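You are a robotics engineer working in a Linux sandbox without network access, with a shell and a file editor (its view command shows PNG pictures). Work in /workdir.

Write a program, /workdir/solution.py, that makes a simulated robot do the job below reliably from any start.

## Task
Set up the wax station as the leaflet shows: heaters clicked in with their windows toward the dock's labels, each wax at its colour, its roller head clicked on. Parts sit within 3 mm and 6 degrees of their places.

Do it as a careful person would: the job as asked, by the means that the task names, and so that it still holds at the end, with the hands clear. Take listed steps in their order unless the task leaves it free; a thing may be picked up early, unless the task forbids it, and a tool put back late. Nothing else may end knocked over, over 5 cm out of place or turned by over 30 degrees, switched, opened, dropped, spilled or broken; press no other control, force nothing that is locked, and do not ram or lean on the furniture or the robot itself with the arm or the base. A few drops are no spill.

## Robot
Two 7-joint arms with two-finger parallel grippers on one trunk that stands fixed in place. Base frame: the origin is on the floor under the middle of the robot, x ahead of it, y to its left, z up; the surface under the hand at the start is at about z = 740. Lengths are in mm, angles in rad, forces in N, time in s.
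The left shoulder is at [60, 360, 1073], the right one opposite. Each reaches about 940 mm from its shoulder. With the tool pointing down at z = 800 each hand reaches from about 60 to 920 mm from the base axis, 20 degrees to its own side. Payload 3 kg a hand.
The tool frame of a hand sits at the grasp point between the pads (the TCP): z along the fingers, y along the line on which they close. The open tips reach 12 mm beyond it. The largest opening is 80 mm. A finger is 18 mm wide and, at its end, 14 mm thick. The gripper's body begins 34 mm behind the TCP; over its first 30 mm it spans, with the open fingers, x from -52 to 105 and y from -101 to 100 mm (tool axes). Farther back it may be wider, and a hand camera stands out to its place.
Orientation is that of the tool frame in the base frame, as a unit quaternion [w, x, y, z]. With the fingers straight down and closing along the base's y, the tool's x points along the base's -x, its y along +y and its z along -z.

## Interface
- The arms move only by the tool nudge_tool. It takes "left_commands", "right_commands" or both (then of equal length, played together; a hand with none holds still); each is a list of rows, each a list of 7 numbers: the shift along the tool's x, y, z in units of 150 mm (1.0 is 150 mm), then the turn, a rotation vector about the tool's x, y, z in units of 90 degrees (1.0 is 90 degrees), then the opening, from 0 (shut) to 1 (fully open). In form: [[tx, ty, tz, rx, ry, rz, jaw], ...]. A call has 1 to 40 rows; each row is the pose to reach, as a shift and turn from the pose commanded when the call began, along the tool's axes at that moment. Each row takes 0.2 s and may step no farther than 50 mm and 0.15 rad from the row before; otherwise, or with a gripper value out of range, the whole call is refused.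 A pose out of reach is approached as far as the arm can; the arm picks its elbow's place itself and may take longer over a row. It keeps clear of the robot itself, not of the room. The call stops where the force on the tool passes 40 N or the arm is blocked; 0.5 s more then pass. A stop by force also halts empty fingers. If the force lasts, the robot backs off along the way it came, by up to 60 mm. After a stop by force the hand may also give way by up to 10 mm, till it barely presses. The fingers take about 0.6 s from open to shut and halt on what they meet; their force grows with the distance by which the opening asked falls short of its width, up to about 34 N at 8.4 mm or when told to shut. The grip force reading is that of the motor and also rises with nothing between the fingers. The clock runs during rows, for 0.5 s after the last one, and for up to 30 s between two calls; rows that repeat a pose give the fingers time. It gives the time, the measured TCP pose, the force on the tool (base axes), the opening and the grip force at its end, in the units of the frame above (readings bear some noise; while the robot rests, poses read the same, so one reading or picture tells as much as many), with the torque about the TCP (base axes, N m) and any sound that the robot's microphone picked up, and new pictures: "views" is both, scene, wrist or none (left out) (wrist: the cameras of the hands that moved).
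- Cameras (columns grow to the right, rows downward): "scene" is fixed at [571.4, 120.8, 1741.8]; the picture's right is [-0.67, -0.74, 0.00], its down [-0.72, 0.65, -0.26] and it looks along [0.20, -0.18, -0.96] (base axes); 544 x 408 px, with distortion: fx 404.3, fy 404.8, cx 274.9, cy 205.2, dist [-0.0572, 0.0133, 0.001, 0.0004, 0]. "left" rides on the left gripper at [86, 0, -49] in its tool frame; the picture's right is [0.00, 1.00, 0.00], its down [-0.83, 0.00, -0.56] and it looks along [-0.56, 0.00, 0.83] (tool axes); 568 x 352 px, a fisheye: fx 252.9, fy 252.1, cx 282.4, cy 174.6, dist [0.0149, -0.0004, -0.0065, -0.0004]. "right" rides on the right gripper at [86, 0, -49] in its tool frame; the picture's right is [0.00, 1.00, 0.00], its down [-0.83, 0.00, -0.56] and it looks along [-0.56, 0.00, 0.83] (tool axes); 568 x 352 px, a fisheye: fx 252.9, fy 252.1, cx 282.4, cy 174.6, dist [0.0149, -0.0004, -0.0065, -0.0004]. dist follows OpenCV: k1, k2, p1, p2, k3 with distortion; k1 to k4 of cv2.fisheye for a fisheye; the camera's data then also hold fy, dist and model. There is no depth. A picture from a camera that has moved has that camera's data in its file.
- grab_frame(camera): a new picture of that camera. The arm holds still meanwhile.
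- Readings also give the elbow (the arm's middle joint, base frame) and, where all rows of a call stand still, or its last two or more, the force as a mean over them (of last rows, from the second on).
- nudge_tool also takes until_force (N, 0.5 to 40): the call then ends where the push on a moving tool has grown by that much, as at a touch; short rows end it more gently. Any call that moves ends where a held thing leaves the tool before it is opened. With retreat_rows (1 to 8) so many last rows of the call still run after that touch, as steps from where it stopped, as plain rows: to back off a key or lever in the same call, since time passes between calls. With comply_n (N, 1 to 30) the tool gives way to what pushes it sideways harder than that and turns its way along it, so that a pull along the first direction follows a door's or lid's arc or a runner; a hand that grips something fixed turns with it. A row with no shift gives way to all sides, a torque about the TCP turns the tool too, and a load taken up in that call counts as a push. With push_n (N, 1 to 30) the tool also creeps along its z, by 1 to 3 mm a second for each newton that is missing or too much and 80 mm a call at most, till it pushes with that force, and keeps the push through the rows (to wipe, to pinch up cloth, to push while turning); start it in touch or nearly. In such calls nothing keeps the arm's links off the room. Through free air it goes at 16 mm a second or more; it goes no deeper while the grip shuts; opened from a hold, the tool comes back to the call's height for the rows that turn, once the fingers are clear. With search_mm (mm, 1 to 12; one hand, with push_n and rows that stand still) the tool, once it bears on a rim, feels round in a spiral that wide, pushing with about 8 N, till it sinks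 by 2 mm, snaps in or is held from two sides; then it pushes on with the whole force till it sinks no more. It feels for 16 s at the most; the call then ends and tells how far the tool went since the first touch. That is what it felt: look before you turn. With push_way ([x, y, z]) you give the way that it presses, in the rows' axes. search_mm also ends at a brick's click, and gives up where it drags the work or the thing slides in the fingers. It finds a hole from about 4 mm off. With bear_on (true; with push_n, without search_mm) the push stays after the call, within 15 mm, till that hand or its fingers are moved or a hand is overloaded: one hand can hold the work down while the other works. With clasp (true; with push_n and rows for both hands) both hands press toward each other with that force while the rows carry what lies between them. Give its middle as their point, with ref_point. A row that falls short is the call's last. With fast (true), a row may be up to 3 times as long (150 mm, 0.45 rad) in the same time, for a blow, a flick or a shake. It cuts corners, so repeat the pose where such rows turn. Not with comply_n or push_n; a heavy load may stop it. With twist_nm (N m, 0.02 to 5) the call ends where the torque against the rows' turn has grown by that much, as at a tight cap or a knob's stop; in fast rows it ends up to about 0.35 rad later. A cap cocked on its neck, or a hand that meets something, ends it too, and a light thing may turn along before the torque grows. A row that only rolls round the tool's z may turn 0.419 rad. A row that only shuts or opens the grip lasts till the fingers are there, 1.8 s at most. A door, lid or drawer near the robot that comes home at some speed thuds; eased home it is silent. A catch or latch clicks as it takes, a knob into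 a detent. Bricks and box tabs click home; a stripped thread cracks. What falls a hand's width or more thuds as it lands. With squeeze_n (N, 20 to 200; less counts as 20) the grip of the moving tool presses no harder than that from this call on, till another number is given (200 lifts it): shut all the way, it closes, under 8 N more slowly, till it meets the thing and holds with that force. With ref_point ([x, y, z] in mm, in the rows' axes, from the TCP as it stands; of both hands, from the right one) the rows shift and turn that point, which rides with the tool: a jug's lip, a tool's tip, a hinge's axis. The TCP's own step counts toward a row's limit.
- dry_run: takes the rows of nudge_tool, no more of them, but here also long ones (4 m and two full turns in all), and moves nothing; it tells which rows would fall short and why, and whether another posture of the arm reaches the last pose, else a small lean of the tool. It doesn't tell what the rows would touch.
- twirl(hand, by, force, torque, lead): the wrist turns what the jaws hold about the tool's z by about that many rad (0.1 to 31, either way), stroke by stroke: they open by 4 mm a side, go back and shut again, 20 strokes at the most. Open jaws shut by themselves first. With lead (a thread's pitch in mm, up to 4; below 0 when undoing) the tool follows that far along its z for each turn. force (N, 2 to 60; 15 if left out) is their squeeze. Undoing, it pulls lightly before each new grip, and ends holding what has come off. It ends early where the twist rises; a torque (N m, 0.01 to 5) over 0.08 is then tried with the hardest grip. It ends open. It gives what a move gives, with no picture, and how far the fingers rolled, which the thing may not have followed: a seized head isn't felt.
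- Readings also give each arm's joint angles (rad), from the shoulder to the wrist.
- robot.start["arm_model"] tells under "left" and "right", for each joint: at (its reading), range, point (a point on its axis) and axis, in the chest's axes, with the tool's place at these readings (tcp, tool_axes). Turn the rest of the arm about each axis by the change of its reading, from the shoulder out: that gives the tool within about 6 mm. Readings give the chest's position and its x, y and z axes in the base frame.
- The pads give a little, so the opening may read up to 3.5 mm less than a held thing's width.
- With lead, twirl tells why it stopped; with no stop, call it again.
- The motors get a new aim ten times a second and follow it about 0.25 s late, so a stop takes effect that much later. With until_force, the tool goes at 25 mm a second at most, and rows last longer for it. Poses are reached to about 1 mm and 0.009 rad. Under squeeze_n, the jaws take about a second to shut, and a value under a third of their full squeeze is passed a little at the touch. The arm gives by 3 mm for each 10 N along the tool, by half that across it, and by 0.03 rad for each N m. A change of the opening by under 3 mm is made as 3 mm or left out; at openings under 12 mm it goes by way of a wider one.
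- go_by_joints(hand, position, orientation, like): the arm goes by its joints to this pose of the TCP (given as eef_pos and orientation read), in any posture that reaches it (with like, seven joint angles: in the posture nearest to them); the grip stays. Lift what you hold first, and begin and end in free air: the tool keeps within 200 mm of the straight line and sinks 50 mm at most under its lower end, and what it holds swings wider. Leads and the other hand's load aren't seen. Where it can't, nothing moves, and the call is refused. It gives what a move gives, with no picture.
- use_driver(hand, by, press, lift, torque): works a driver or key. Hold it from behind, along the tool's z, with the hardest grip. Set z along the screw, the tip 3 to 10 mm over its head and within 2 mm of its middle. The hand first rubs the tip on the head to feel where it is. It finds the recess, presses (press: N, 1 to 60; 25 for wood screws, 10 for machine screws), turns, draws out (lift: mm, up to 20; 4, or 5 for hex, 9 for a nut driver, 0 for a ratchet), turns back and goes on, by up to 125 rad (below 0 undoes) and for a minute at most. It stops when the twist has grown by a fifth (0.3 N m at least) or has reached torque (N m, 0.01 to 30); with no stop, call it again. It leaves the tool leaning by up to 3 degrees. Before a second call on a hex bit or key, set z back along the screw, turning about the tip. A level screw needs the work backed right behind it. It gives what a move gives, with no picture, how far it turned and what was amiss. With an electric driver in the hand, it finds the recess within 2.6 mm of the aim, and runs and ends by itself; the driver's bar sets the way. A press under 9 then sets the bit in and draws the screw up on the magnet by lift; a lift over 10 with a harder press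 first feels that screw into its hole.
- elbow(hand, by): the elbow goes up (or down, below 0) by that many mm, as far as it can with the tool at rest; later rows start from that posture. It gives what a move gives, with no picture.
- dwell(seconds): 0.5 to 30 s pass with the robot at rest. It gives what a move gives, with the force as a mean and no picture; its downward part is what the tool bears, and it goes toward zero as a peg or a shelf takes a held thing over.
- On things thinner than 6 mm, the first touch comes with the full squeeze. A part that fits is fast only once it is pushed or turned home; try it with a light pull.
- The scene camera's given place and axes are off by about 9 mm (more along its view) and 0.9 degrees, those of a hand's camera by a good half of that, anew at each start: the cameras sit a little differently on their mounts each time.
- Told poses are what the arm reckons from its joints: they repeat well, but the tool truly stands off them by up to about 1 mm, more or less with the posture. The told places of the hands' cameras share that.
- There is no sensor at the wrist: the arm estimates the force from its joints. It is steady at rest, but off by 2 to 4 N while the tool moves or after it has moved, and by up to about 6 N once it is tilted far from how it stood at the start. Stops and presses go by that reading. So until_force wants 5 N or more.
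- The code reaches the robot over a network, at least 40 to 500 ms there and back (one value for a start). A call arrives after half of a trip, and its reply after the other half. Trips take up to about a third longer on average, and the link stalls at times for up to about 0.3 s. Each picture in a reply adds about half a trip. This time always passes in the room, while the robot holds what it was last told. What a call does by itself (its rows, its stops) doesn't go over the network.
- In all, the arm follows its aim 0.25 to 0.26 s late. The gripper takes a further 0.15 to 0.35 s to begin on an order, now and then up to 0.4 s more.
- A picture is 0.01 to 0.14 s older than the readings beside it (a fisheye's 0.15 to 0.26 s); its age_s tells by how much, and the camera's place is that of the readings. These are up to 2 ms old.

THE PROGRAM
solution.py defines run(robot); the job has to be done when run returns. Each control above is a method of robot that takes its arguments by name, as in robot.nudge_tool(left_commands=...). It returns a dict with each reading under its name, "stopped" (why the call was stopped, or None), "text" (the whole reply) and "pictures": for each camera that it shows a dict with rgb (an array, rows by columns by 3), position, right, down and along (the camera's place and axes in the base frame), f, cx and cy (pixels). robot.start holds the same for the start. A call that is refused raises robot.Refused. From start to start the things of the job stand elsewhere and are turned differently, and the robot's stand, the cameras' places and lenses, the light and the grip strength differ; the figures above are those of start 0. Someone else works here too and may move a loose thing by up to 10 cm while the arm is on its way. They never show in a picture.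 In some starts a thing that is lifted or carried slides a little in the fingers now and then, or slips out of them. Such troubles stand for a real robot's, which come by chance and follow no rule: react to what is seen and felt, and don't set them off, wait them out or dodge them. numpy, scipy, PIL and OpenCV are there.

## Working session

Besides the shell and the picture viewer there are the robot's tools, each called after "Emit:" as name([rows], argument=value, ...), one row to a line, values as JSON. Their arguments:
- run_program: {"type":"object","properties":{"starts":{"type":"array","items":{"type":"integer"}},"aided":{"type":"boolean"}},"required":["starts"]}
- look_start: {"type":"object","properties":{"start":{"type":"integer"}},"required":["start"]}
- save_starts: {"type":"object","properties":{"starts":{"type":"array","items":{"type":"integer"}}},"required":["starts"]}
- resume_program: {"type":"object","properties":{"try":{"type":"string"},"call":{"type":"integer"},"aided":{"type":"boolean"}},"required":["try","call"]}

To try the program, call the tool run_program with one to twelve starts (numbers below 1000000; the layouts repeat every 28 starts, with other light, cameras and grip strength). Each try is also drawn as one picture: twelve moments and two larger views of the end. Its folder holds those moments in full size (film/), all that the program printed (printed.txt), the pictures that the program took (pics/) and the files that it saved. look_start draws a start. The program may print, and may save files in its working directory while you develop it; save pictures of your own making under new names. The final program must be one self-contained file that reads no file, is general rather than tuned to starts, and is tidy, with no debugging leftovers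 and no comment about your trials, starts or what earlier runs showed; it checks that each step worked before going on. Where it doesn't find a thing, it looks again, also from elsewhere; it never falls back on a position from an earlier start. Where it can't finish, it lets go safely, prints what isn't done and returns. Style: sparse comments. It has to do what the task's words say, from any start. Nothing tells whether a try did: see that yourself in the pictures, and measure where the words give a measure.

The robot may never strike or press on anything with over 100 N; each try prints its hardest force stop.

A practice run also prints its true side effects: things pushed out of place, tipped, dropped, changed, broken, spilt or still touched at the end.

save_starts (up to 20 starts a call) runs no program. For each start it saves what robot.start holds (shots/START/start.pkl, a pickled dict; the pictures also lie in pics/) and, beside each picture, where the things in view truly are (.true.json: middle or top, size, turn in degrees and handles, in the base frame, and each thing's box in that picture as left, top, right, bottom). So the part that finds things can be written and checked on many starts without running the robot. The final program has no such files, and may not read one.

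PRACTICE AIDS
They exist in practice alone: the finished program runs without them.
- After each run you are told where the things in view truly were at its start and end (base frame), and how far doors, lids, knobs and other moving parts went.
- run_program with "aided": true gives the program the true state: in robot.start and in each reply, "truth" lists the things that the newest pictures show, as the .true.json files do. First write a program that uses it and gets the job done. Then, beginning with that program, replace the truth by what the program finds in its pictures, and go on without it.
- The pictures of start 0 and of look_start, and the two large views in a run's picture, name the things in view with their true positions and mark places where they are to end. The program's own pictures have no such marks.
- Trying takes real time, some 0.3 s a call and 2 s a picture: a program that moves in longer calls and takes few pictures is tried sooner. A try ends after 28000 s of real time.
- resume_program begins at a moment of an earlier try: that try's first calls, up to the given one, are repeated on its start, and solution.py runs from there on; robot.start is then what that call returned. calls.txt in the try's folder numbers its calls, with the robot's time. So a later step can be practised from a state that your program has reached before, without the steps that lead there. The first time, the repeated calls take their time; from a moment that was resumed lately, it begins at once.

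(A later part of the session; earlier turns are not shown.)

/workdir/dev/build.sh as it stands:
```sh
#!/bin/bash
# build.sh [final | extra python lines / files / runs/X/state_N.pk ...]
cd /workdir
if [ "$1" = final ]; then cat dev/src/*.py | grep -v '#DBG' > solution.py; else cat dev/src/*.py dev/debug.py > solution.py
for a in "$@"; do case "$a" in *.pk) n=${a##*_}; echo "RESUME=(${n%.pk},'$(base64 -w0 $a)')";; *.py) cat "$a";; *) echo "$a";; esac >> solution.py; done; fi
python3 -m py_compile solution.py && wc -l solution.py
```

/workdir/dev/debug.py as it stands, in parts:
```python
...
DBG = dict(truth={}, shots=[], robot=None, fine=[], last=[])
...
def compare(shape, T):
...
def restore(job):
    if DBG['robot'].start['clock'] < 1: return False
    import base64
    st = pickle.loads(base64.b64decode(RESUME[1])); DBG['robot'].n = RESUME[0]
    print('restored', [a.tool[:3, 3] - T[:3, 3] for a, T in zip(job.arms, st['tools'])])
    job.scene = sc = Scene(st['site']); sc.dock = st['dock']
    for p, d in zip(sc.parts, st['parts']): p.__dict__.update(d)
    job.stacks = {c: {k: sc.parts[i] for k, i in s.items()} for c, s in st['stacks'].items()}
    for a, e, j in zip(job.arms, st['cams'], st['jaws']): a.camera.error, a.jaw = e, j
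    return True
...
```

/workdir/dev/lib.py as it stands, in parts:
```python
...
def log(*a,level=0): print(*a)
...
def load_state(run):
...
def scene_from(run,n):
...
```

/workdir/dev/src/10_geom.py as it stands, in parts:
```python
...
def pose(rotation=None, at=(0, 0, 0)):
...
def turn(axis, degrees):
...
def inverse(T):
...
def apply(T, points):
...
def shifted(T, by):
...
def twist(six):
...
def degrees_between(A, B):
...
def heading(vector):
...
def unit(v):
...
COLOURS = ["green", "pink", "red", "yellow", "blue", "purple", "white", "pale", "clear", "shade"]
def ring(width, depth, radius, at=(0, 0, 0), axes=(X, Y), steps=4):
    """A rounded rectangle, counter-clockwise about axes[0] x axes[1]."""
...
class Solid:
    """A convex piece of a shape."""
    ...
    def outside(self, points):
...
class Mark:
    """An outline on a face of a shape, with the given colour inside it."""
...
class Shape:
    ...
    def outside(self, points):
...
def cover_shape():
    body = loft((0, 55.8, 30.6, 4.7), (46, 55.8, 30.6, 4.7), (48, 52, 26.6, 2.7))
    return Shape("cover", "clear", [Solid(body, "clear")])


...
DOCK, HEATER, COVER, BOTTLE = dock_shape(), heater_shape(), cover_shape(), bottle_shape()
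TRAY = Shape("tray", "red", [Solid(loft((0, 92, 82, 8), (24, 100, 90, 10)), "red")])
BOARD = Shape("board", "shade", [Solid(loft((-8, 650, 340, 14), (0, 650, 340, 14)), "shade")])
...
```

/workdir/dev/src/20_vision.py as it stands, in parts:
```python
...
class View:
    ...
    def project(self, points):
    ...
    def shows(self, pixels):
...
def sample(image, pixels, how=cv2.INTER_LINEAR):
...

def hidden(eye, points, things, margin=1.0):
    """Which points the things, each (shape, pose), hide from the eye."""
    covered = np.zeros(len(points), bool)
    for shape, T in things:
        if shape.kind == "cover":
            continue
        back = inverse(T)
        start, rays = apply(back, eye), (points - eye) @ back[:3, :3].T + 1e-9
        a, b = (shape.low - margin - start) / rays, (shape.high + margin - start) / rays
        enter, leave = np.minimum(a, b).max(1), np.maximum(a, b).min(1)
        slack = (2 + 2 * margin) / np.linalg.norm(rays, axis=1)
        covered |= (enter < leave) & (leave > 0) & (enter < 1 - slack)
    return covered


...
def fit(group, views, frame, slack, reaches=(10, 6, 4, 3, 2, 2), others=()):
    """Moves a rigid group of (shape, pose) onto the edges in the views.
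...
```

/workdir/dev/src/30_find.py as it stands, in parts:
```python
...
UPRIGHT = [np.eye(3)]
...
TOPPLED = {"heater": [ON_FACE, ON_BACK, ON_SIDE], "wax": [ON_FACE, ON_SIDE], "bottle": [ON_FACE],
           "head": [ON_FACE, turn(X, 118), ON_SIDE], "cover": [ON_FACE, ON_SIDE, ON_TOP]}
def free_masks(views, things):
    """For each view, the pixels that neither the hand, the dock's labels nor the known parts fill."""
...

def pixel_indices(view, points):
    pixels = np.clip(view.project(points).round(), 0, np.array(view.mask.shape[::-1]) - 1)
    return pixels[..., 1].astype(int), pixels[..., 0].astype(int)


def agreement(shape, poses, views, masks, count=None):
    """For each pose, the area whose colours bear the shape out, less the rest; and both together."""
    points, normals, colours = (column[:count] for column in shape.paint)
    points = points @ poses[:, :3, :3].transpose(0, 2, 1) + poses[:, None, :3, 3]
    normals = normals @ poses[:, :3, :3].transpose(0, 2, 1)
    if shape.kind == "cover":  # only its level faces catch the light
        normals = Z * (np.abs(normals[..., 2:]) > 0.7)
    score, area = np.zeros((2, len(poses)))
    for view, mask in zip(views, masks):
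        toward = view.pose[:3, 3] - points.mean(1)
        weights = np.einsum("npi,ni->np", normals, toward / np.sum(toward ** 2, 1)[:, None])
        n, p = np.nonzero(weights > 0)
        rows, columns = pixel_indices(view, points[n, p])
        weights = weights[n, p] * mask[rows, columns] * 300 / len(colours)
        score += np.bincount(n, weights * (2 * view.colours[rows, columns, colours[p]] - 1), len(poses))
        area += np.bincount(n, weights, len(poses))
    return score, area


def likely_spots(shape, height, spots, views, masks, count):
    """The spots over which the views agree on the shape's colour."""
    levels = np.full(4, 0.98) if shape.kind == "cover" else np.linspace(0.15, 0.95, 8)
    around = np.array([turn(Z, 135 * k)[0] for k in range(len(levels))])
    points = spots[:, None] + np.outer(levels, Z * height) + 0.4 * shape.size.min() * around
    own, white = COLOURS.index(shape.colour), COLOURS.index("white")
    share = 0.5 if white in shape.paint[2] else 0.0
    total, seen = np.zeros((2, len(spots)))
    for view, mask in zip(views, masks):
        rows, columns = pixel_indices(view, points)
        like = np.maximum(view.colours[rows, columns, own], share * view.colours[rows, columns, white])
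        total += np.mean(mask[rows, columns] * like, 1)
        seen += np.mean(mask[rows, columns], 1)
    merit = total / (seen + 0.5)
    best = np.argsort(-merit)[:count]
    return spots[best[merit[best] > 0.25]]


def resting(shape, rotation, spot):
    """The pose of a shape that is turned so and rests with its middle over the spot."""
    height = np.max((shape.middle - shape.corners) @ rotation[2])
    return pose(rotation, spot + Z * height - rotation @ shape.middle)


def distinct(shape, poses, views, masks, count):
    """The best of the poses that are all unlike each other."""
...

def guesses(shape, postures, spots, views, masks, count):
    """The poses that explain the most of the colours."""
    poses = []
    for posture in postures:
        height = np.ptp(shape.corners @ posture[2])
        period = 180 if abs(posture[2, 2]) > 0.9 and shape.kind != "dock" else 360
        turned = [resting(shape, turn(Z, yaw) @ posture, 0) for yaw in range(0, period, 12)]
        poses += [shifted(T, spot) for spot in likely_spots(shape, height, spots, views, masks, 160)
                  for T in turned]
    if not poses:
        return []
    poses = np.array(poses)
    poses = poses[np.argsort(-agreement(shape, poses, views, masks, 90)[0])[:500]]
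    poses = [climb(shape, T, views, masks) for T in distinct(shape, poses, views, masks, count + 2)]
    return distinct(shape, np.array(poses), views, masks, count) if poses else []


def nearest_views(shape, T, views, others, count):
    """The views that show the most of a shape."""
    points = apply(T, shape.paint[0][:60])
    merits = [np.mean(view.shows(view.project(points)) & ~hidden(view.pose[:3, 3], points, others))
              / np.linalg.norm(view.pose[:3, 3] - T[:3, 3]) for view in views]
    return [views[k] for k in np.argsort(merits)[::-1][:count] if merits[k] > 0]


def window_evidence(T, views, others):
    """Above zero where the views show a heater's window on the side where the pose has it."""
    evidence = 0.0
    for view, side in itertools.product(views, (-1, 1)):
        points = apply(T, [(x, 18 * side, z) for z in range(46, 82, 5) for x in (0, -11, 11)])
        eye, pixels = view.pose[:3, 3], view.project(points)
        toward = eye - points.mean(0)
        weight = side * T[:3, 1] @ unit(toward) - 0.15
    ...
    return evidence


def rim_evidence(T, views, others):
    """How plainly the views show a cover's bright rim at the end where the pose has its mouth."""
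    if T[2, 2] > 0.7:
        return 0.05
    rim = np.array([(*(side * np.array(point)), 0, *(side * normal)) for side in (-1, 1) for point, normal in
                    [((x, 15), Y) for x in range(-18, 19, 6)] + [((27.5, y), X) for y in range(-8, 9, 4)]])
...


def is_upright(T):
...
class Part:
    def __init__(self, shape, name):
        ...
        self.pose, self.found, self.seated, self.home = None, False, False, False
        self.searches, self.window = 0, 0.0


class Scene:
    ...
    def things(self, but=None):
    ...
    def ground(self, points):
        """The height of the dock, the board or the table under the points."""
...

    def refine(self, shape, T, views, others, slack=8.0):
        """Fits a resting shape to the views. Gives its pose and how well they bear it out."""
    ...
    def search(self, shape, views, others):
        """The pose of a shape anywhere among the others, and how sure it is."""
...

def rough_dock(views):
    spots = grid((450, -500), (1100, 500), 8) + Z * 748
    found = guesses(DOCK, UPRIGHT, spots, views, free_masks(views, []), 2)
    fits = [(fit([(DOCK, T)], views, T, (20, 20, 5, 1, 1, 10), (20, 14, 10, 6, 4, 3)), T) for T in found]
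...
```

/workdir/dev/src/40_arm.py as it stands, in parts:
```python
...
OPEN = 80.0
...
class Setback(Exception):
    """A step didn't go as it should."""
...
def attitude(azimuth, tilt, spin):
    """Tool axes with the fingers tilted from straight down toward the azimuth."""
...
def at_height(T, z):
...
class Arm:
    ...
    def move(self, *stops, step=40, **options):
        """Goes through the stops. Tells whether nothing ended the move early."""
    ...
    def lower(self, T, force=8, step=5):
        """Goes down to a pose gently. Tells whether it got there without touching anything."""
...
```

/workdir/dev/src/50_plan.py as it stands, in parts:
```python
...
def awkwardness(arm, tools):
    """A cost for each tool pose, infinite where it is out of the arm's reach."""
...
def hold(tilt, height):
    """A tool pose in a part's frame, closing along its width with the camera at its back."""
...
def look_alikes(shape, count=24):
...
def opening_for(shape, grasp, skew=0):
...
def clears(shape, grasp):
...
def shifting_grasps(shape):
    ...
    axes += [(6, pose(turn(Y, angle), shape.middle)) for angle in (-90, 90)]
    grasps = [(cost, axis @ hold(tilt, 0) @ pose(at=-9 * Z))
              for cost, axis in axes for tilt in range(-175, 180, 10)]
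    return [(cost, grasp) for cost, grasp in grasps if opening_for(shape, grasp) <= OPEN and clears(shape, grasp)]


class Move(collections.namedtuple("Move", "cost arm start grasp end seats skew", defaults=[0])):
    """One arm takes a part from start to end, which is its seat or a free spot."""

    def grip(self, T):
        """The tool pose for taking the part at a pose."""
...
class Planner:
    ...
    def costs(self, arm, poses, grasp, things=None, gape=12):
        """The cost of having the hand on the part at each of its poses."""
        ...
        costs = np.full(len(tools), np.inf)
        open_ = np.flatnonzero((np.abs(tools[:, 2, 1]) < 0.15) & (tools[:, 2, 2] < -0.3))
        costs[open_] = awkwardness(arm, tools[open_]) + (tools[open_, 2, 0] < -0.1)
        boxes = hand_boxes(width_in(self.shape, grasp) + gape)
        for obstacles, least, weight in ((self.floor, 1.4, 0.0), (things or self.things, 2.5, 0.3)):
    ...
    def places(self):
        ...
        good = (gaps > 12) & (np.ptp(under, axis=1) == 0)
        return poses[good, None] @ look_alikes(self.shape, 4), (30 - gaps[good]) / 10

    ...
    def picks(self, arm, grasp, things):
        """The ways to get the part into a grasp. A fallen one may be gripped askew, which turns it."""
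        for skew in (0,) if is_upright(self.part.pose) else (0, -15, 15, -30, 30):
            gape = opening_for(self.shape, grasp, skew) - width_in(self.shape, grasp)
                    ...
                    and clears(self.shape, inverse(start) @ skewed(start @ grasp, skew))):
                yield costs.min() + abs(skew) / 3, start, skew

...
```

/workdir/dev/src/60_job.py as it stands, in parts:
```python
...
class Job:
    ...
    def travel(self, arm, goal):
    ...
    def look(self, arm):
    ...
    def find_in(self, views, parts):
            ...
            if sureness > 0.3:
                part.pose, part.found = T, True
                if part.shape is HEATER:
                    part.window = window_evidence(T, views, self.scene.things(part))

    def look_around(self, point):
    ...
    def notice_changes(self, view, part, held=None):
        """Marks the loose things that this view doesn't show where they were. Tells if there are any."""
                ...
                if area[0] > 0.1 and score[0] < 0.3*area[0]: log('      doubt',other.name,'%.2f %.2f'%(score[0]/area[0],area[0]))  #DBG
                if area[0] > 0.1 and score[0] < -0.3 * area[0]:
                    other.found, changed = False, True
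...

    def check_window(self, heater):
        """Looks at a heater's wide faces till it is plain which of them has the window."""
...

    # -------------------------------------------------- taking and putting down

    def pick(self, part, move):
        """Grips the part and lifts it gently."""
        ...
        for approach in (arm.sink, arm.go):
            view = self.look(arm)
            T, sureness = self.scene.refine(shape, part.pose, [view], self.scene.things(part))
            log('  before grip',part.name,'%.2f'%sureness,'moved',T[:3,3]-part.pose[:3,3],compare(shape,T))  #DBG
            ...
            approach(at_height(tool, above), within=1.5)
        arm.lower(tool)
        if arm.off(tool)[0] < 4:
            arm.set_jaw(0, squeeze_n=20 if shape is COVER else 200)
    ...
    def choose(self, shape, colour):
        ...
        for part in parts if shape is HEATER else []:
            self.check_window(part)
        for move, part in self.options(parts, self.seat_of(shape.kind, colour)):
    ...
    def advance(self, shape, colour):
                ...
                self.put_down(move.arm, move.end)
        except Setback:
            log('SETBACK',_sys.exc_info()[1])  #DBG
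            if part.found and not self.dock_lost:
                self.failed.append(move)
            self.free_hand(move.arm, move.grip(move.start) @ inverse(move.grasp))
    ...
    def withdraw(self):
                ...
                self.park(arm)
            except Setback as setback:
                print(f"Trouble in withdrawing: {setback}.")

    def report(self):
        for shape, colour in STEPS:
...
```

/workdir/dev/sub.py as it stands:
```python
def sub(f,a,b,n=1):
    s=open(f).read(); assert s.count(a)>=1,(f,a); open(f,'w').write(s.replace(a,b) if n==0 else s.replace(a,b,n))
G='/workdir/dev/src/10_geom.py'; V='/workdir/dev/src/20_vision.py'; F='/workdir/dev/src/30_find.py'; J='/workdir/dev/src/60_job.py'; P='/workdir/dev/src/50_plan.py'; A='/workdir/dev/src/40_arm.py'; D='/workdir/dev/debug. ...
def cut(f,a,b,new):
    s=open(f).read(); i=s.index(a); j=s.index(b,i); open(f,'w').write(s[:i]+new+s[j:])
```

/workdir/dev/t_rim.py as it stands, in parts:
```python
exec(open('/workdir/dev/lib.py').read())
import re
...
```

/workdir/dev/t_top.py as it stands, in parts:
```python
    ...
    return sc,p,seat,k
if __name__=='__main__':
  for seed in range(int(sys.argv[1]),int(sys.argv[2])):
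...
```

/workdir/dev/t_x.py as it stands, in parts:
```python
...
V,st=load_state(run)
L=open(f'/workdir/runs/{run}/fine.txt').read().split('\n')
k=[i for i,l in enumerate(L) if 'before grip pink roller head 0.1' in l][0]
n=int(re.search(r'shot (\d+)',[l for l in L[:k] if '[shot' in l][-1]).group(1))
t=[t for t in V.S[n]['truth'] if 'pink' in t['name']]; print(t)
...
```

```bash
cd /workdir; cat > dev/t_odd.py <<'E'
exec(open('/workdir/dev/lib.py').read())
import re
# searches of parts that truly are tilted or raised
for run in sorted(glob.glob('/workdir/runs/022_*')):
    last=None; seen=set()
    for l in open(run+'/fine.txt'):
        m=re.search(r'shot (\d+)',l)
        if m: last=int(m.group(1))
        m=re.match(r'search (.*?) (\d\.\d\d) at \[(.*?)\] yaw \S+ tilt (\d+) \| true-me \[(.*?)\] yaw (\S+) tilt (\S+)',l)
        if m and last>16:
            c=np.array(m.group(3).split(),float); e=np.array(m.group(5).split(),float); t=c+e
            key=(m.group(1),*np.round(t/15))
            if key not in seen and (abs(float(m.group(7)))>10 or np.linalg.norm(e)>6):
                seen.add(key); print(run[14:],last,m.group(1).replace('roller ',''),m.group(2),'true',t.round(),'yaw',m.group(6),'tilt',m.group(7),'| mine',m.group(4),'err %.0f'%np.linalg.norm(e))
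E
python3 dev/t_odd.py | sed 's/\.\([] ]\)/\1/g; s/  */ /g'
```

```text
022_start0 23 heater 0.14 true [754 -56 806] yaw -144 tilt 50 | mine 87 err 40
022_start0 70 cover 0.41 true [ 675 -106 776] yaw -142 tilt 46 | mine 79 err 12
022_start0 107 heater 0.54 true [707 -40 778] yaw -23 tilt 90 | mine 89 err 3
022_start0 169 aloe wax 0.60 true [ 698 -436 752] yaw 163 tilt 90 | mine 91 err 4
022_start0 175 cover 0.48 true [ 792 -465 755] yaw 97 tilt 90 | mine 91 err 2
022_start0 232 cover 0.55 true [750 83 763] yaw -93 tilt 90 | mine 92 err 4
022_start0 246 cover 0.04 true [733 84 772] yaw -86 tilt 0 | mine 0 err 143
022_start0 294 cover 0.43 true [638 83 772] yaw -90 tilt 180 | mine 178 err 2
022_start15 30 heater 0.62 true [773 263 778] yaw 3 tilt 90 | mine 93 err 2
022_start15 50 heater 0.51 true [862 297 778] yaw 1 tilt 90 | mine 85 err 5
022_start15 77 honey wax 0.65 true [ 745 -422 752] yaw -6 tilt 90 | mine 91 err 3
022_start15 86 honey wax 0.56 true [ 754 -431 752] yaw 0 tilt 90 | mine 91 err 2
022_start15 116 aloe wax 0.60 true [ 606 -366 752] yaw 162 tilt 90 | mine 91 err 2
022_start15 150 pink head 0.18 true [724 17 810] yaw -92 tilt 0 | mine 94 err 36
022_start15 226 cover 0.37 true [729 -22 772] yaw -141 tilt 0 | mine 84 err 7
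022_start21 44 heater 0.34 true [780 178 789] yaw -121 tilt 121 | mine 81 err 14
022_start21 53 heater 0.68 true [734 435 758] yaw 150 tilt 90 | mine 89 err 1
022_start21 128 green head 0.63 true [671 63 758] yaw -128 tilt 108 | mine 105 err 2
022_start21 150 cover 0.62 true [759 120 763] yaw -81 tilt 90 | mine 93 err 3
022_start21 162 cover 0.50 true [716 7 763] yaw 14 tilt 90 | mine 86 err 3
022_start21 180 cover 0.48 true [775 248 772] yaw 170 tilt 180 | mine 0 err 1
022_start4 184 oil bottle 0.74 true [ 731 -246 765] yaw -124 tilt 90 | mine 93 err 1
022_start7 23 heater 0.78 true [778 130 778] yaw 2 tilt 90 | mine 90 err 1
022_start7 29 heater 0.75 true [699 260 766] yaw -94 tilt 90 | mine 91 err 1
022_start7 42 heater 0.73 true [683 243 766] yaw -89 tilt 90 | mine 90 err 3
022_start7 58 cover 0.58 true [673 206 769] yaw -82 tilt 90 | mine 92 err 3
022_start7 64 heater 0.76 true [782 126 778] yaw -5 tilt 90 | mine 89 err 2
022_start7 116 aloe wax 0.53 true [ 689 -390 752] yaw -25 tilt 90 | mine 91 err 0
```

```bash
cd /workdir; cat > dev/t_crop.py <<'E'
exec(open('/workdir/dev/lib.py').read())
def crops(run,centre,idx,half=75,size=190):
    V,st=load_state(run); out=[]; c=np.array(centre,float)
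    for i in idx:
        v=V[i]; d=np.linalg.norm(v.pose[:3,3]-c)
        p=v.project(c[None])[0]; r=int(253*half/d)
        im=cv2.getRectSubPix(v.rgb[...,::-1].copy(),(2*r,2*r),tuple(map(float,p)))
        im=np.clip(cv2.resize(im,(size,size),interpolation=cv2.INTER_CUBIC)*(85/v.grey.mean()),0,255).astype(np.uint8)
        cv2.putText(im,'%s %d'%(run[9:],i),(2,12),0,0.42,(0,255,255),1); out.append(im)
    return np.hstack(out)
if __name__=='__main__' and len(sys.argv)==1:
  L=[('022_start0',(754,-56,806),23),('022_start0',(707,-40,778),107),('022_start15',(773,263,778),30),('022_start21',(780,178,789),44),('022_start21',(734,435,758),53),('022_start7',(699,260,766),29),('022_start0',(675,-106,776),70),('022_start15',(724,17,810),150)]
  R=[crops(r,c,range(n-3,n+1)) for r,c,n in L]
  cv2.imwrite('/workdir/dev/x.png',np.vstack([np.hstack(R[i:i+2]) for i in range(0,8,2)]))
E
OMP_NUM_THREADS=1 python3 dev/t_crop.py
```

```text
(no output)
```

View /workdir/dev/x.png

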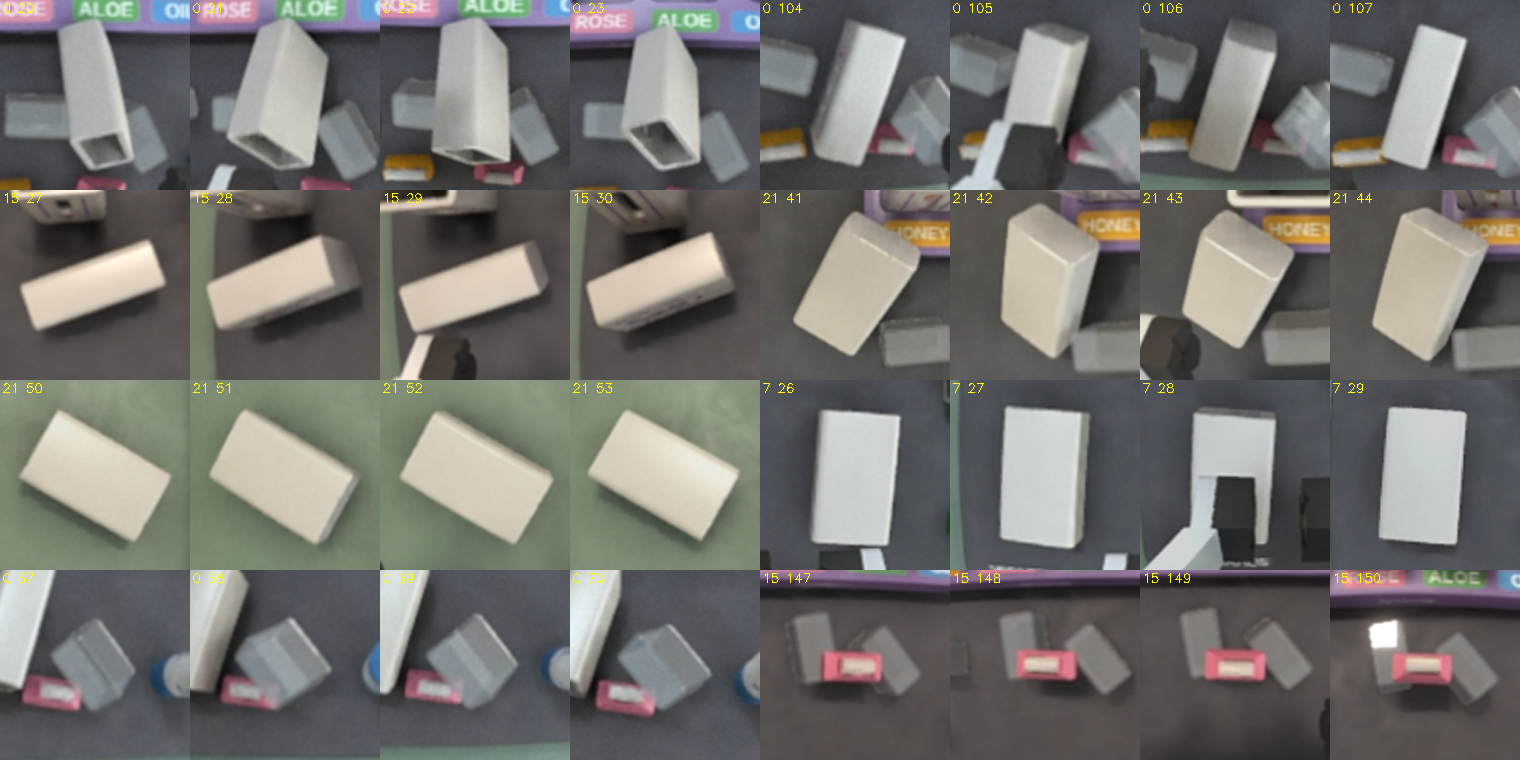

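```bash
cd /workdir; cp -r dev/src dev/src_022; python3 - <<'E'
exec(open('dev/sub.py').read())
# ---- geometry: the cover's mouth
sub(G,'''    return Shape("cover", "clear", [Solid(body, "clear")])''','''    rim = [Mark(ring(55.8, 30.6, 4.7), -Z, "clear"), Mark(ring(52.4, 27.2, 3), -Z, "shade", 0.5)]
    return Shape("cover", "clear", [Solid(body, "clear")], rim)''')
# ---- vision: covers may hide things
sub(V,'''def hidden(eye, points, things, margin=1.0):''','''def hidden(eye, points, things, see_through=("cover",), margin=1.0):''')
sub(V,'''        if shape.kind == "cover":
            continue
        back''','''        if shape.kind in see_through:
            continue
        back''')
# ---- finding
cut(F,'def likely_spots(','def resting(','''def likely_spots(shape, levels, spots, views, masks, count):
    """The spots over which the views agree on the shape's colour at these heights."""
    around = np.array([turn(Z, 135 * k)[0] for k in range(len(levels))])
    points = spots[:, None] + np.outer(levels, Z) + 0.4 * shape.size.min() * around
    own, white = COLOURS.index(shape.colour), COLOURS.index("white")
    share = 0.5 if white in shape.paint[2] else 0.0
    total, seen = np.zeros((2, len(spots)))
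    for view, mask in zip(views, masks):
        rows, columns = pixel_indices(view, points)
        like = np.maximum(view.colours[rows, columns, own], share * view.colours[rows, columns, white])
        total += np.mean(mask[rows, columns] * like, 1)
        seen += np.mean(mask[rows, columns], 1)
    merit = total / (seen + 0.5)
    best = np.argsort(-merit)[:count]
    return spots[best[merit[best] > 0.25]]


''')
cut(F,'def guesses(','def nearest_views(','''def tumble(shape, T, views, masks):
    """Like climb, for a shape that is free to rise and to lean."""
    random = np.random.default_rng(0)
    for step in (8, 8, 6, 6, 4, 4, 3, 2):
        middle = pose(at=apply(T, shape.middle))
        changes = random.normal(0, 0.5 * step, (80, 6)) * np.r_[1, 1, 1, np.radians([3, 3, 3])]
        poses = np.array([T, *(middle @ twist(change) @ inverse(middle) @ T for change in changes)])
        T = poses[agreement(shape, poses, views, masks, 300)[0].argmax()]
    return T


def best_of(shape, poses, improve, views, masks, count):
    """The poses that explain the most of the colours, once they are improved."""
    if not poses:
        return []
    poses = np.array(poses)
    poses = poses[np.argsort(-agreement(shape, poses, views, masks, 90)[0])[:500]]
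    poses = [improve(shape, T, views, masks) for T in distinct(shape, poses, views, masks, count + 2)]
    return distinct(shape, np.array(poses), views, masks, count) if poses else []


def resting_guesses(shape, postures, spots, views, masks, count):
    poses = []
    for posture in postures:
        levels = np.full(4, 0.98) if shape.kind == "cover" else np.linspace(0.15, 0.95, 8)
        levels = levels * np.ptp(shape.corners @ posture[2])
        period = 180 if abs(posture[2, 2]) > 0.9 and shape.kind != "dock" else 360
        turned = [resting(shape, turn(Z, yaw) @ posture, 0) for yaw in range(0, period, 12)]
        poses += [shifted(T, spot) for spot in likely_spots(shape, levels, spots, views, masks, 160)
                  for T in turned]
    return best_of(shape, poses, climb, views, masks, count)


def leaning_guesses(shape, spots, views, masks, count):
    middles = (spots[:, None] + np.outer(np.arange(16, 170, 8), Z)).reshape(-1, 3)
    levels = np.linspace(-0.3, 0.3, 6) * shape.size.min()
    middles = likely_spots(shape, levels, middles, views, masks, 60)
    turns = Rotation.random(200 * len(middles) + 1, random_state=0).as_matrix()
    poses = [pose(R, middle - R @ shape.middle) for R, middle in zip(turns, np.repeat(middles, 200, 0))]
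    return best_of(shape, poses, tumble, views, masks, count)


''')
cut(F,'def window_evidence(','def rim_evidence(','''def flipped(shape, T, axis):
    """A pose turned half round about one of the shape's own axes."""
    return T @ pose(turn(axis, 180), shape.middle) @ pose(at=-shape.middle)


# A heater's dark openings: the face's normal, the axis of the flip that puts the opposite face
# in its place, and points in the opening, each with two on the wall beside it.
Opening = collections.namedtuple("Opening", "normal axis points")
OPENINGS = [Opening(Z, Y, [(x, y, 100) for y in range(-9, 10, 3) for x in (0, -27.5, 27.5)]
                    + [(x, y, 100) for x in range(-18, 19, 6) for y in (0, -15.3, 15.3)]),
            Opening(-Y, Z, [(x, -18, z) for z in range(46, 82, 5) for x in (0, -11, 11)])]


def opening_evidence(opening, T, views, others):
    """Above zero where the views show a heater's opening on the face where the pose has it."""
    evidence = 0.0
    for view, (sign, T) in itertools.product(views, ((1, T), (-1, flipped(HEATER, T, opening.axis)))):
        points = apply(T, opening.points)
        eye, pixels = view.pose[:3, 3], view.project(points)
        toward = eye - points.mean(0)
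        weight = T[:3, :3] @ opening.normal @ unit(toward) - 0.15
        seen = (view.shows(pixels) & ~hidden(eye, points, others)).reshape(-1, 3).all(1)
        if weight > 0 and seen.any():
            light = sample(view.smooth, pixels).mean(1).reshape(-1, 3)[seen] + 1
            darker = np.clip(1 - light[:, 0] / light[:, 1:].min(1), 0, 0.3)
            evidence += sign * weight * np.sum(darker - 0.12) * 300 / np.linalg.norm(toward)
    return evidence


''')
sub(F,'''        return 0.05
''','''        return 0.035
''')
sub(F,'''        self.searches, self.window = 0, 0.0
''','''        self.searches, self.evidence = 0, np.zeros(len(OPENINGS))

    def orient(self, views, others):
        """Flips the pose of a cover or a heater where the views show its ends or faces swapped."""
        if self.shape is COVER:
            self.pose = max(self.pose, flipped(COVER, self.pose, X),
                            key=lambda T: rim_evidence(T, views, others))
        for k, opening in enumerate(OPENINGS if self.shape is HEATER else []):
            self.evidence[k] += opening_evidence(opening, self.pose, views, others)
            if self.evidence[k] < 0:
                self.pose, self.evidence[k] = flipped(HEATER, self.pose, opening.axis), -self.evidence[k]
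''')
cut(F,'    def refine(self','def rough_dock(','''    def stands(self, T):
        return is_upright(T) and abs(T[2, 3] - self.ground(T[:3, 3])) < 9

    def refine(self, shape, T, views, others, sag=(3, 4, 4)):
        """Fits a loose shape to the views. Gives its pose and how well they bear it out."""
        views = nearest_views(shape, T, views, others, 5)
        if not views:
            return T, 0.0
        first = T
        for reaches in ((9, 6, 4), (3, 2, 2)):
            slack = (8, 8, *((0.5, 0.3, 0.3) if self.stands(T) else sag), 16)
            motion, support, *_ = fit([(shape, T)], views, pose(at=apply(T, shape.middle)), slack,
                                      reaches, others)
            T = motion @ T
            if self.stands(T):
                middle = apply(T, shape.middle)
                T = pose(turn(Z, heading(T[:3, 0])), (*middle[:2], self.ground(middle)))
        if shape is BOTTLE:  # its outline doesn't tell how it is turned about its axis
            T = T @ pose(turn(Z, heading(T[:3, :2].T @ first[:3, 0])))
        score, area = agreement(shape, T[None], views, free_masks(views, rivals(shape, others, T)))
        return T, support * np.clip(0.5 + 0.5 * score[0] / (area[0] + 0.01), 0, 1)

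    def guesses(self, shape, views, others):
        """Rounds of poses to try, each with its odds and how far it may be off in height and lean."""
        masks, spots = free_masks(views, others), self.spots(5)
        for other, T in others:
            spots = spots[other.outside(apply(inverse(T), spots + Z * 12)) > 5]
        yield 1.0, (3, 4, 4), resting_guesses(shape, UPRIGHT, spots, views, masks, 4)
        if shape is not TRAY:
            yield 0.85, (3, 4, 4), resting_guesses(shape, TOPPLED[shape.kind], spots, views, masks, 4)
            masks = free_masks(views, rivals(shape, others))
            yield 0.75, (8, 12, 12), leaning_guesses(shape, self.spots(10), views, masks, 8)

    def search(self, shape, views, others):
        """The pose of a shape anywhere among the others, and how sure it is."""
        best = None, 0.0
        for odds, sag, guesses in self.guesses(shape, views, others):
            for guess in guesses:
                T, sureness = self.refine(shape, guess, views, others, sag)
                sunk = np.max(self.ground(apply(T, shape.corners)) - apply(T, shape.corners)[:, 2])
                if sureness * odds > best[1] and (odds > 0.8 or sunk < 8):
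                    best = T, sureness * odds
            if best[1] > 0.55:
                break
        T, sureness = best
        if T is not None and shape is BOTTLE and is_upright(T):
            T = pose(self.dock[:3, :3], T[:3, 3])
        return T, sureness


''')
sub(F,'found = guesses(DOCK','found = resting_guesses(DOCK')
sub(F,'''def pixel_indices(''','''def rivals(shape, things, T=None):
    """The things that look like the shape, and those that stand high enough to hide it at a pose."""
    lowest = np.inf if T is None else apply(T, shape.corners)[:, 2].min()
    return [(other, place) for other, place in things
            if other is DOCK or other.colour == shape.colour
            or apply(place, other.corners)[:, 2].max() > lowest + 5]


def pixel_indices(''')
# ---- job
sub(J,'''                part.pose, part.found = T, True
                if part.shape is HEATER:
                    part.window = window_evidence(T, views, self.scene.things(part))
''','''                part.pose, part.found, part.evidence[:] = T, True, 0
                part.orient(views, self.scene.things(part))
                log('  oriented',part.evidence,compare(part.shape,part.pose))  #DBG
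''')
cut(J,'    def check_window(self','    # -------------------------------------------------- taking','''    def check_openings(self, heater):
        """Looks at a heater's faces till it is plain which end is open and which side has the window."""
        for k, opening in enumerate(OPENINGS):
            middle, normal = apply(heater.pose, HEATER.middle), heater.pose[:3, :3] @ opening.normal
            for outward, arm in itertools.product((normal, -normal), self.arms):
                tool = pose(attitude(0, 0, heading(-outward)),
                            middle + outward * (abs(HEATER.size @ opening.normal) / 2 + 22) + Z * 120)
                if (heater.evidence[k] < 0.6 and abs(normal[2]) < 0.7
                        and np.isfinite(awkwardness(arm, tool[None])[0])):
                    self.travel(arm, tool)
                    heater.orient([self.look(arm)], self.scene.things(heater))
                    log('  openings',heater.evidence,compare(HEATER,heater.pose))  #DBG

''')
sub(J,'self.check_window(part)','self.check_openings(part)')
cut(J,'''            view = self.look(arm)
            T, sureness = self.scene.refine(shape, part.pose, [view]''','''        arm.lower(tool)
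''','''            self.confirm(part, self.look(arm))
            tool = move.grip(part.pose)
            approach(at_height(tool, above), within=1.5)
''')
sub(J,'''    def pick(self, part, move):''','''    def confirm(self, part, view):
        """Corrects the part's pose by a view from close by, unless something else hides it there."""
        shape, others, before = part.shape, self.scene.things(part), part.pose
        points = apply(before, shape.paint[0][:100])
        shown = np.mean(view.shows(view.project(points)) & ~hidden(view.pose[:3, 3], points, others, ()))
        T, sureness = self.scene.refine(shape, before, [view], others)
        log('  before grip',part.name,'%.2f shown %.2f'%(sureness,shown),'moved',T[:3,3]-part.pose[:3,3],compare(shape,T))  #DBG
        part.found = sureness > 0.3 or shown < 0.5
        if sureness > 0.3:
            part.pose = T
            part.orient([view], others)
        if self.notice_changes(view, part) or not part.found or degrees_between(before, part.pose) > 90:
            raise Setback("things aren't where they were")

    def pick(self, part, move):''')
sub(J,'''        except Setback:
            log('SETBACK',_sys.exc_info()[1])  #DBG
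            if part.found and not self.dock_lost:
''','''        except Setback as setback:
            log('SETBACK',setback)  #DBG
            if not isinstance(setback, Slip) and not self.dock_lost:
''')
# ---- planner
sub(P,'(0, -15, 15, -30, 30)','(0, -15, 15)')
sub(P,'abs(skew) / 3, start','abs(skew) / 1.5, start')
sub(P,'''        open_ = np.flatnonzero((np.abs(tools[:, 2, 1]) < 0.15) & (tools[:, 2, 2] < -0.3))
        costs[open_] = awkwardness(arm, tools[open_]) + (tools[open_, 2, 0] < -0.1)
''','''        slant = np.abs(tools[:, 2, 1])
        open_ = np.flatnonzero((slant < 0.62) & (tools[:, 2, 2] < -0.3))
        costs[open_] = awkwardness(arm, tools[open_]) + (tools[open_, 2, 0] < -0.1) + 12 * slant[open_]
''')
sub(P,'''    grasps = [(cost, axis @ hold(tilt, 0) @ pose(at=-9 * Z))
              for cost, axis in axes for tilt in range(-175, 180, 10)]
    return [(cost, grasp) for cost, grasp in grasps if opening_for(shape, grasp) <= OPEN and clears(shape, grasp)]
''','''    grasps = [(cost, axis @ hold(tilt, 0) @ pose(at=-9 * Z))
              for cost, axis in axes for tilt in range(-175, 180, 10)]
    # Shallow grasps, by the edge, are for tight corners.
    grasps += [(cost + 6, grasp @ pose(at=-12 * Z)) for cost, grasp in grasps
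               if inside(shape, grasp[:3, 3] - 12 * grasp[:3, 2], grasp[:3, 1])]
    return [(cost, grasp) for cost, grasp in grasps
            if opening_for(shape, grasp) <= OPEN and clears(shape, grasp)]
''')
sub(P,'inside(shape, grasp[:3, 3] - 12 * grasp[:3, 2], grasp[:3, 1])','shape.outside(grasp[:3, 3] - 12 * grasp[:3, 2]) < -2')
sub(D,"for p, d in zip(sc.parts, st['parts']): p.__dict__.update(d)","for p, d in zip(sc.parts, st['parts']): p.__dict__.update(d)")
E
cat > dev/t_lean.py <<'E'
exec(open('/workdir/dev/lib.py').read())
def case(run,n,name,k=4):
    V,st=load_state(run)
    import re
    L=open(f'/workdir/runs/{run}/fine.txt').read().split('\n')
    i=[j for j,l in enumerate(L) if f'[shot {n} ' in l][0]
    cp=[int(l.split()[-1]) for l in L[:i] if 'CHECKPOINT' in l][-1]
    sc=scene_from(run,cp); views=[V[j] for j in range(n-k+1,n+1)]
    DBG['last']=[t for j in range(n-k+1,n+1) for t in V.S[j]['truth']]
    part=[p for p in sc.parts if p.name==name and not p.found and not p.seated]
    part=part[0] if part else min([p for p in sc.parts if p.name==name and not p.seated],key=lambda p:np.linalg.norm(p.pose[:2,3]-views[0].tool[:2,3]))
    t=time.time(); T,s=sc.search(part.shape,views,sc.things(part))
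    part.pose=T; part.evidence=np.zeros(2)
    if T is not None: part.orient(views,sc.things(part))
    print(run[9:],n,name,'%.2f'%s,compare(part.shape,part.pose),part.evidence if name=='heater' else '','%.0fs'%(time.time()-t),flush=True)
    return sc,part
if __name__=='__main__':
  np.set_printoptions(precision=0)
  for a in [('022_start0',23,'heater'),('022_start0',70,'cover'),('022_start15',150,'pink roller head'),('022_start21',44,'heater'),('022_start0',107,'heater'),('022_start15',50,'heater'),('022_start21',53,'heater'),('022_start21',128,'green roller head'),('022_start21',162,'cover'),('022_start21',180,'cover'),('022_start0',175,'cover'),('022_start0',246,'cover'),('022_start0',294,'cover'),('022_start15',86,'honey wax'),('022_start7',116,'aloe wax')]:
    case(*a)
E
OMP_NUM_THREADS=1 python3 dev/t_lean.py 2>&1 | sed 's/\.\([] ]\)/\1/g; s/  */ /g'
```

```text
0 23 heater 0.59 at [755 -56 809] yaw -144 tilt 50 | true-me [-1 -0 -3] yaw -144 tilt 50 [2 1] 4s
0 70 cover 0.36 at [ 676 -106 777] yaw 126 tilt 89 | true-me [-1 0 -1] yaw -142 tilt 46 3s
15 150 pink roller head 0.47 at [723 17 811] yaw -92 tilt 1 | true-me [ 1 -0 -1] yaw -92 tilt 0 3s
21 44 heater 0.50 at [779 178 790] yaw -122 tilt 122 | true-me [ 1 0 -1] yaw -121 tilt 121 [3 2] 3s
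0 107 heater 0.54 at [707 -39 775] yaw -69 tilt 89 | true-me [-0 -1 3] yaw -23 tilt 90 [0 0] 3s
15 50 heater 0.51 at [863 300 774] yaw 113 tilt 85 | true-me [-1 -3 4] yaw 1 tilt 90 [0 0] 3s
21 53 heater 0.68 at [733 435 758] yaw 150 tilt 89 | true-me [ 1 -0 0] yaw 150 tilt 90 [0 3] 2s
21 128 green roller head 0.63 at [670 63 759] yaw 52 tilt 105 | true-me [ 1 -0 -1] yaw -128 tilt 108 1s
21 162 cover 0.50 at [716 8 759] yaw 14 tilt 86 | true-me [-0 -1 4] yaw 14 tilt 90 3s
21 180 cover 0.48 at [775 248 772] yaw -10 tilt 180 | true-me [0 0 0] yaw 170 tilt 180 3s
0 175 cover 0.48 at [ 793 -464 754] yaw -83 tilt 89 | true-me [-1 -1 1] yaw 97 tilt 90 3s
0 246 cover 0.04 at [619 170 772] yaw -3 tilt 0 | true-me [131 -87 -9] yaw -93 tilt 90 1s
0 294 cover 0.38 at [638 84 774] yaw -101 tilt 84 | true-me [-0 -1 -2] yaw -90 tilt 180 3s
15 86 honey wax 0.56 at [ 756 -431 752] yaw -0 tilt 91 | true-me [-2 0 -0] yaw 0 tilt 90 1s
7 116 aloe wax 0.53 at [ 689 -390 752] yaw -25 tilt 91 | true-me [-0 0 0] yaw -25 tilt 90 3s
```

```bash
cd /workdir; python3 - <<'E'
exec(open('dev/sub.py').read())
sub(F,'''        return 0.035
''','''        return 0.01
''')
sub(F,'''        """Flips the pose of a cover or a heater where the views show its ends or faces swapped."""
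        if self.shape is COVER:
            self.pose = max(self.pose, flipped(COVER, self.pose, X),
                            key=lambda T: rim_evidence(T, views, others))
''','''        """Flips a heater's pose where the views show its ends or its faces swapped."""
''')
sub(F,'''                T = pose(turn(Z, heading(T[:3, 0])), (*middle[:2], self.ground(middle)))
''','''                T = pose(turn(Z, heading(T[:3, 0])), (*middle[:2], self.ground(middle)))
            if shape is COVER:
                other = flipped(COVER, T, X)
                if rim_evidence(other, views, others) > rim_evidence(T, views, others) + 0.03:
                    T = other
''')
sub(F,'''        score, area = agreement(shape, T[None], views, free_masks(views, rivals(shape, others, T)))
''','''        if shape is COVER and T[2, 2] < -0.9:  # on its top it has next to no colour
            return T, support
        score, area = agreement(shape, T[None], views, free_masks(views, rivals(shape, others, T)))
''')
sub(F,'''                sunk = ''','''                if shape is COVER and not is_upright(T):
                    sureness *= np.clip(0.5 + 5 * rim_evidence(T, views, others), 0.5, 1)
                sunk = ''')
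sub(F,'(np.abs(normals[..., 2:]) > 0.7)','(np.abs(normals[..., 2:]) > 0.55)')
sub(P,'''        return poses[good, None] @ look_alikes(self.shape, 4), (30 - gaps[good]) / 10''','''        faint = (under[:, 0] < self.scene.site[2, 3]) * (self.shape is COVER)  # off the dark board
        return poses[good, None] @ look_alikes(self.shape, 4), ((30 - gaps) / 10 + 5 * faint)[good]''')
sub(J,'''                if area[0] > 0.1 and score[0] < -0.3 * area[0]:''','''                if area[0] > 0.1 and score[0] < -0.3 * area[0] and other.pose[2, 2] > -0.9:''')
E
cat > dev/t_x.py <<'E'
__name__='x'; exec(open('/workdir/dev/t_lean.py').read())
np.set_printoptions(precision=0)
for a in [('022_start0',70,'cover'),('022_start21',162,'cover'),('022_start21',150,'cover'),('022_start21',180,'cover'),('022_start0',175,'cover'),('022_start0',232,'cover'),('022_start0',294,'cover'),('022_start15',226,'cover'),('022_start7',58,'cover')]:
    case(*a)
E
OMP_NUM_THREADS=1 python3 dev/t_x.py 2>&1 | sed 's/\.\([] ]\)/\1/g; s/  */ /g'; cat dev/t_top.py | head -50
```

```text
0 70 cover 0.42 at [ 676 -105 776] yaw 37 tilt 48 | true-me [-1 -1 0] yaw -142 tilt 46 4s
21 162 cover 0.49 at [716 8 760] yaw 13 tilt 86 | true-me [-0 -1 3] yaw 14 tilt 90 4s
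21 150 cover 0.61 at [759 121 760] yaw 99 tilt 89 | true-me [ 0 -1 3] yaw -81 tilt 90 2s
21 180 cover 0.64 at [774 248 773] yaw 170 tilt 180 | true-me [ 1 0 -1] yaw 170 tilt 180 0s
0 175 cover 0.47 at [ 794 -464 754] yaw -83 tilt 90 | true-me [-2 -1 1] yaw 97 tilt 90 4s
0 232 cover 0.53 at [751 82 761] yaw 87 tilt 91 | true-me [-1 1 2] yaw -93 tilt 90 4s
0 294 cover 0.63 at [638 83 774] yaw 90 tilt 178 | true-me [-0 -0 -2] yaw -90 tilt 180 0s
15 226 cover 0.32 at [730 -19 773] yaw 41 tilt 0 | true-me [-1 -3 -1] yaw -141 tilt 0 3s
7 58 cover 0.59 at [673 206 766] yaw 98 tilt 89 | true-me [0 0 3] yaw -82 tilt 90 1s
exec(open('/workdir/dev/t_plan.py').read().split("if __name__")[0])
def options(sc,part,seat):
    job=Job.__new__(Job); job.scene,job.arms=sc,arms
    return job.options([part],seat)
def setup(n,step,rng):
    sc=scene_of(n); d=sc.dock; H={'heater':18,'wax':26,'head':133.6,'cover':118,'bottle':18}
    for k,(sh,c) in enumerate(STEPS[:step+1]):
        p=[p for p in sc.parts if p.shape is sh and not p.seated][0]; seat=d@pose(at=(SLOT_X[c],5,H[sh.kind]))
        if k<step: p.pose,p.seated=seat,True
    for _ in range(500):
        t=rng.uniform(0,0.8); spot=p.pose[:3,3]*(1-t)+t*(seat[:3,3]-X*50)+np.r_[rng.normal(0,30,2),0]
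        spot[2]=sc.ground(spot); posts=TOPPLED[sh.kind]; k=rng.integers(len(posts))
        T=resting(sh,turn(Z,rng.uniform(0,360))@posts[k],spot)
        if Obstacles(boxes_of(sc.things(p))).clearance(np.array([(sh.low,sh.high)]),T[None])[0]>1 and spot[0]>610: break
    p.pose=T
    return sc,p,seat,k
if __name__=='__main__':
  for seed in range(int(sys.argv[1]),int(sys.argv[2])):
    rng=np.random.default_rng(seed); n=rng.integers(28); step=rng.integers(13)
    sc,p,seat,k=setup(n,step,rng); t0=time.time(); out=[]; m0=apply(inverse(sc.dock),apply(p.pose,p.shape.middle))[:2]
    for hop in range(6):
        o=next(options(sc,p,seat),None)
        if o is None: out.append('NO PLAN'); break
        m,q=o; out.append('%s%s%.0f'%(m.arm.name[0],'' if q is p else '('+q.shape.kind+')',m.cost)+'s'*bool(m.skew)); q.pose=m.end
        if m.seats: break
    else: out.append('LOOP')
    print(seed,'L%d'%n,p.shape.kind,'post',k,m0.round(),' '.join(out),'%.0fs'%(time.time()-t0),flush=True)
```

```bash
cd /workdir; python3 - <<'E'
exec(open('dev/sub.py').read())
sub(F,'''                sunk = np.max(self.ground(apply(T, shape.corners)) - apply(T, shape.corners)[:, 2])
                if sureness * odds > best[1] and (odds > 0.8 or sunk < 8):
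''','''                lowest = apply(T, shape.corners)[:, 2].min() - self.site[2, 3]
                if sureness * odds > best[1] and lowest > BOARD.low[2] - 8:
''')
E
(OMP_NUM_THREADS=1 python3 dev/t_top.py 0 60 > dev/top_a.txt 2>&1 &) ; OMP_NUM_THREADS=1 timeout 560 python3 dev/t_top.py 60 120 > dev/top_b.txt 2>&1; wc -l dev/top_?.txt; grep -h "NO PLAN\|LOOP\|Error" dev/top_?.txt; grep -h "[0-9]s [lr]" dev/top_?.txt | wc -l; tail -5 dev/top_b.txt
```

```text
  58 dev/top_a.txt
  60 dev/top_b.txt
 118 total
49 L1 wax post 1 [169. -14.] NO PLAN 2s
10
115 L17 cover post 0 [-137. -105.] l11 r2 l1 6s
116 L6 heater post 2 [-228.  -24.] l23 l5 r3 8s
117 L3 cover post 1 [  16. -146.] l3 r0 3s
118 L10 bottle post 0 [186. -76.] r16 r13 2s
119 L11 bottle post 0 [ 139. -128.] r13 0s
```

```bash
cd /workdir; cat dev/t_find.py | head -30; OMP_NUM_THREADS=1 timeout 500 python3 dev/t_find.py 2>&1 | tail -15 | cut -c1-200
```

```text
exec(open('/workdir/dev/lib.py').read())
import os
def layout(n):
    T={}
    for f in glob.glob(f'/workdir/shots/{n%28}/pics/*.true.json'):
        for t in json.load(open(f))['things']: T[(t['name'],tuple(t['centre']))]=t
    return list(T.values())
for r in sys.argv[1:]:
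    r=os.path.basename(r); TR=layout(int(r.split('start')[1])); t0=time.time()
    if r[:3] in ('008','009'):
        S,cams,V,TR=load(r); V=list(V.values()); d=true_pose([t for t in TR if 'dock' in t['name']][0])
        d,_=calibrate(V,d,0.02)
        for v in V: v.balance(d)
    else:
        V,st=load_state(r); V=[V[i] for i in range(1,17)]; d=st['site']
    sc=Scene(d); known=[(DOCK,d)]; out=[]
    for sh in [TRAY,*WAX.values(),BOTTLE,HEATER,HEATER,HEATER,*HEAD.values(),COVER,COVER,COVER,COVER,HEATER]:
        T,q=sc.search(sh,V,known)
        if T is None: out.append(sh.kind[:4]+' none'); continue
        m=apply(T,sh.middle)
        t=min([t for t in TR if shape_of(t['name']) is sh] or [dict(centre=[0,0,0],yaw=0,tilt=0)],key=lambda t:np.linalg.norm(m-t['centre']))
        e=np.linalg.norm(m-t['centre']); dy=wrapped(heading(T[:3,0])-t['yaw'],360 if sh is HEATER else 180) if is_upright(T) and sh is not BOTTLE else 0
        out.append('%s %.2f'%(sh.kind[:4],q)+(' !%.0f/%.0f'%(e,dy) if (e>3 or abs(dy)>3) and q>0.3 else ''))
        if q>0.3: known.append((sh,T))
    print(r,'%.0fs'%(time.time()-t0),', '.join(out),flush=True)
```

```bash
cd /workdir; python3 - <<'E'
s=open('dev/t_find.py').read()
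s=s.replace("        m=apply(T,sh.middle)\n","        p=Part(sh,'');p.pose=T;p.orient(V,known);T=p.pose\n        m=apply(T,sh.middle)\n")
s=s.replace("out.append('%s %.2f'%(sh.kind[:4],q)+","out.append('%s%.0f'%(sh.kind[:2],q*100)+(' ev%.0f/%.0f'%tuple(p.evidence) if sh is HEATER and q>0.3 and p.evidence.min()<0.6 else '')+")
open('dev/t_find.py','w').write(s)
E
OMP_NUM_THREADS=1 timeout 570 python3 dev/t_find.py runs/020_* runs/021_* runs/022_start{0,15,21} 2>&1 | tail -15 | cut -c1-200
```

```text
020_start280 30s tr47, wa79, wa65, wa67, bo65, he73 ev10/0, he63, he62, he72, he68, he60, co68, co66, co63, cove none, heat none
020_start282 33s tr62 !1238/-90, wa62, wa72, wa68, bo52, he80 ev10/0, he72, he62, he76, he71, he69, co67, co64, co60, cove none, heat none
020_start285 30s tr48 !1236/-90, wa79, wa80, wa74, bo62, he84 ev10/0, he78, he67, he62, he63, he61, co74, co66, co66, cove none, he1
020_start291 38s tr68 !1254/90, wa72, wa81, wa54 !4/0, bo58, he75 ev10/0, he72, he66, he63, he55, he55, co65, co63, co63, co8, heat none
021_start311 32s tr48, wa70, wa77, wa61, bo64, he83 ev10/0, he72, he68, he72, he72, he69, co69, co68, co69, cove none, he1
021_start312 48s tr52 !1222/90, wa44, wa68, wa69, bo53, he74, he70 ev10/0, he66, he71, he62, he59, co66, co62, co54, co12, heat none
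021_start315 31s tr53 !1220/90, wa73, wa73, wa59, bo57, he77 ev10/0, he73, he63, he79, he76, he72, co74, co73, co60, cove none, heat none
021_start319 35s tr61 !1255/-90, wa64, wa72, wa50, bo60, he75, he73, he71 ev10/0, he72, he67, he67, co73, co73, co68, cove none, heat none
021_start323 89s tr55 !1220/-90, wa50, wa54, wa53, bo42, he67, he58, he57, he51, he57, he54, co58, co50, co48, co5, heat none
021_start329 27s tr53 !1221/-90, wa57 !3/0, wa79, wa71, bo55, he82 ev10/0, he74, he70, he76, he71, he69, co74, co70, co65, cove none, heat none
021_start332 28s tr53 !1236/90, wa81, wa80, wa64, bo62, he83 ev10/0, he80, he71, he74, he71, he68, co74, co71, co66, co0, heat none
021_start334 35s tr46 !1219/90, wa79, wa80, wa75, bo61, he81 ev10/0, he75, he71, he76, he74, he70, co81, co79, co76, co9, heat none
022_start0 45s tr43, wa55, wa66, wa54, bo48, he81 ev10/0, he71, he56, he60, he60, he61, co63, co61, co60, cove none, he0
```

```bash
cd /workdir; dev/build.sh
```

```text
1959 solution.py
```

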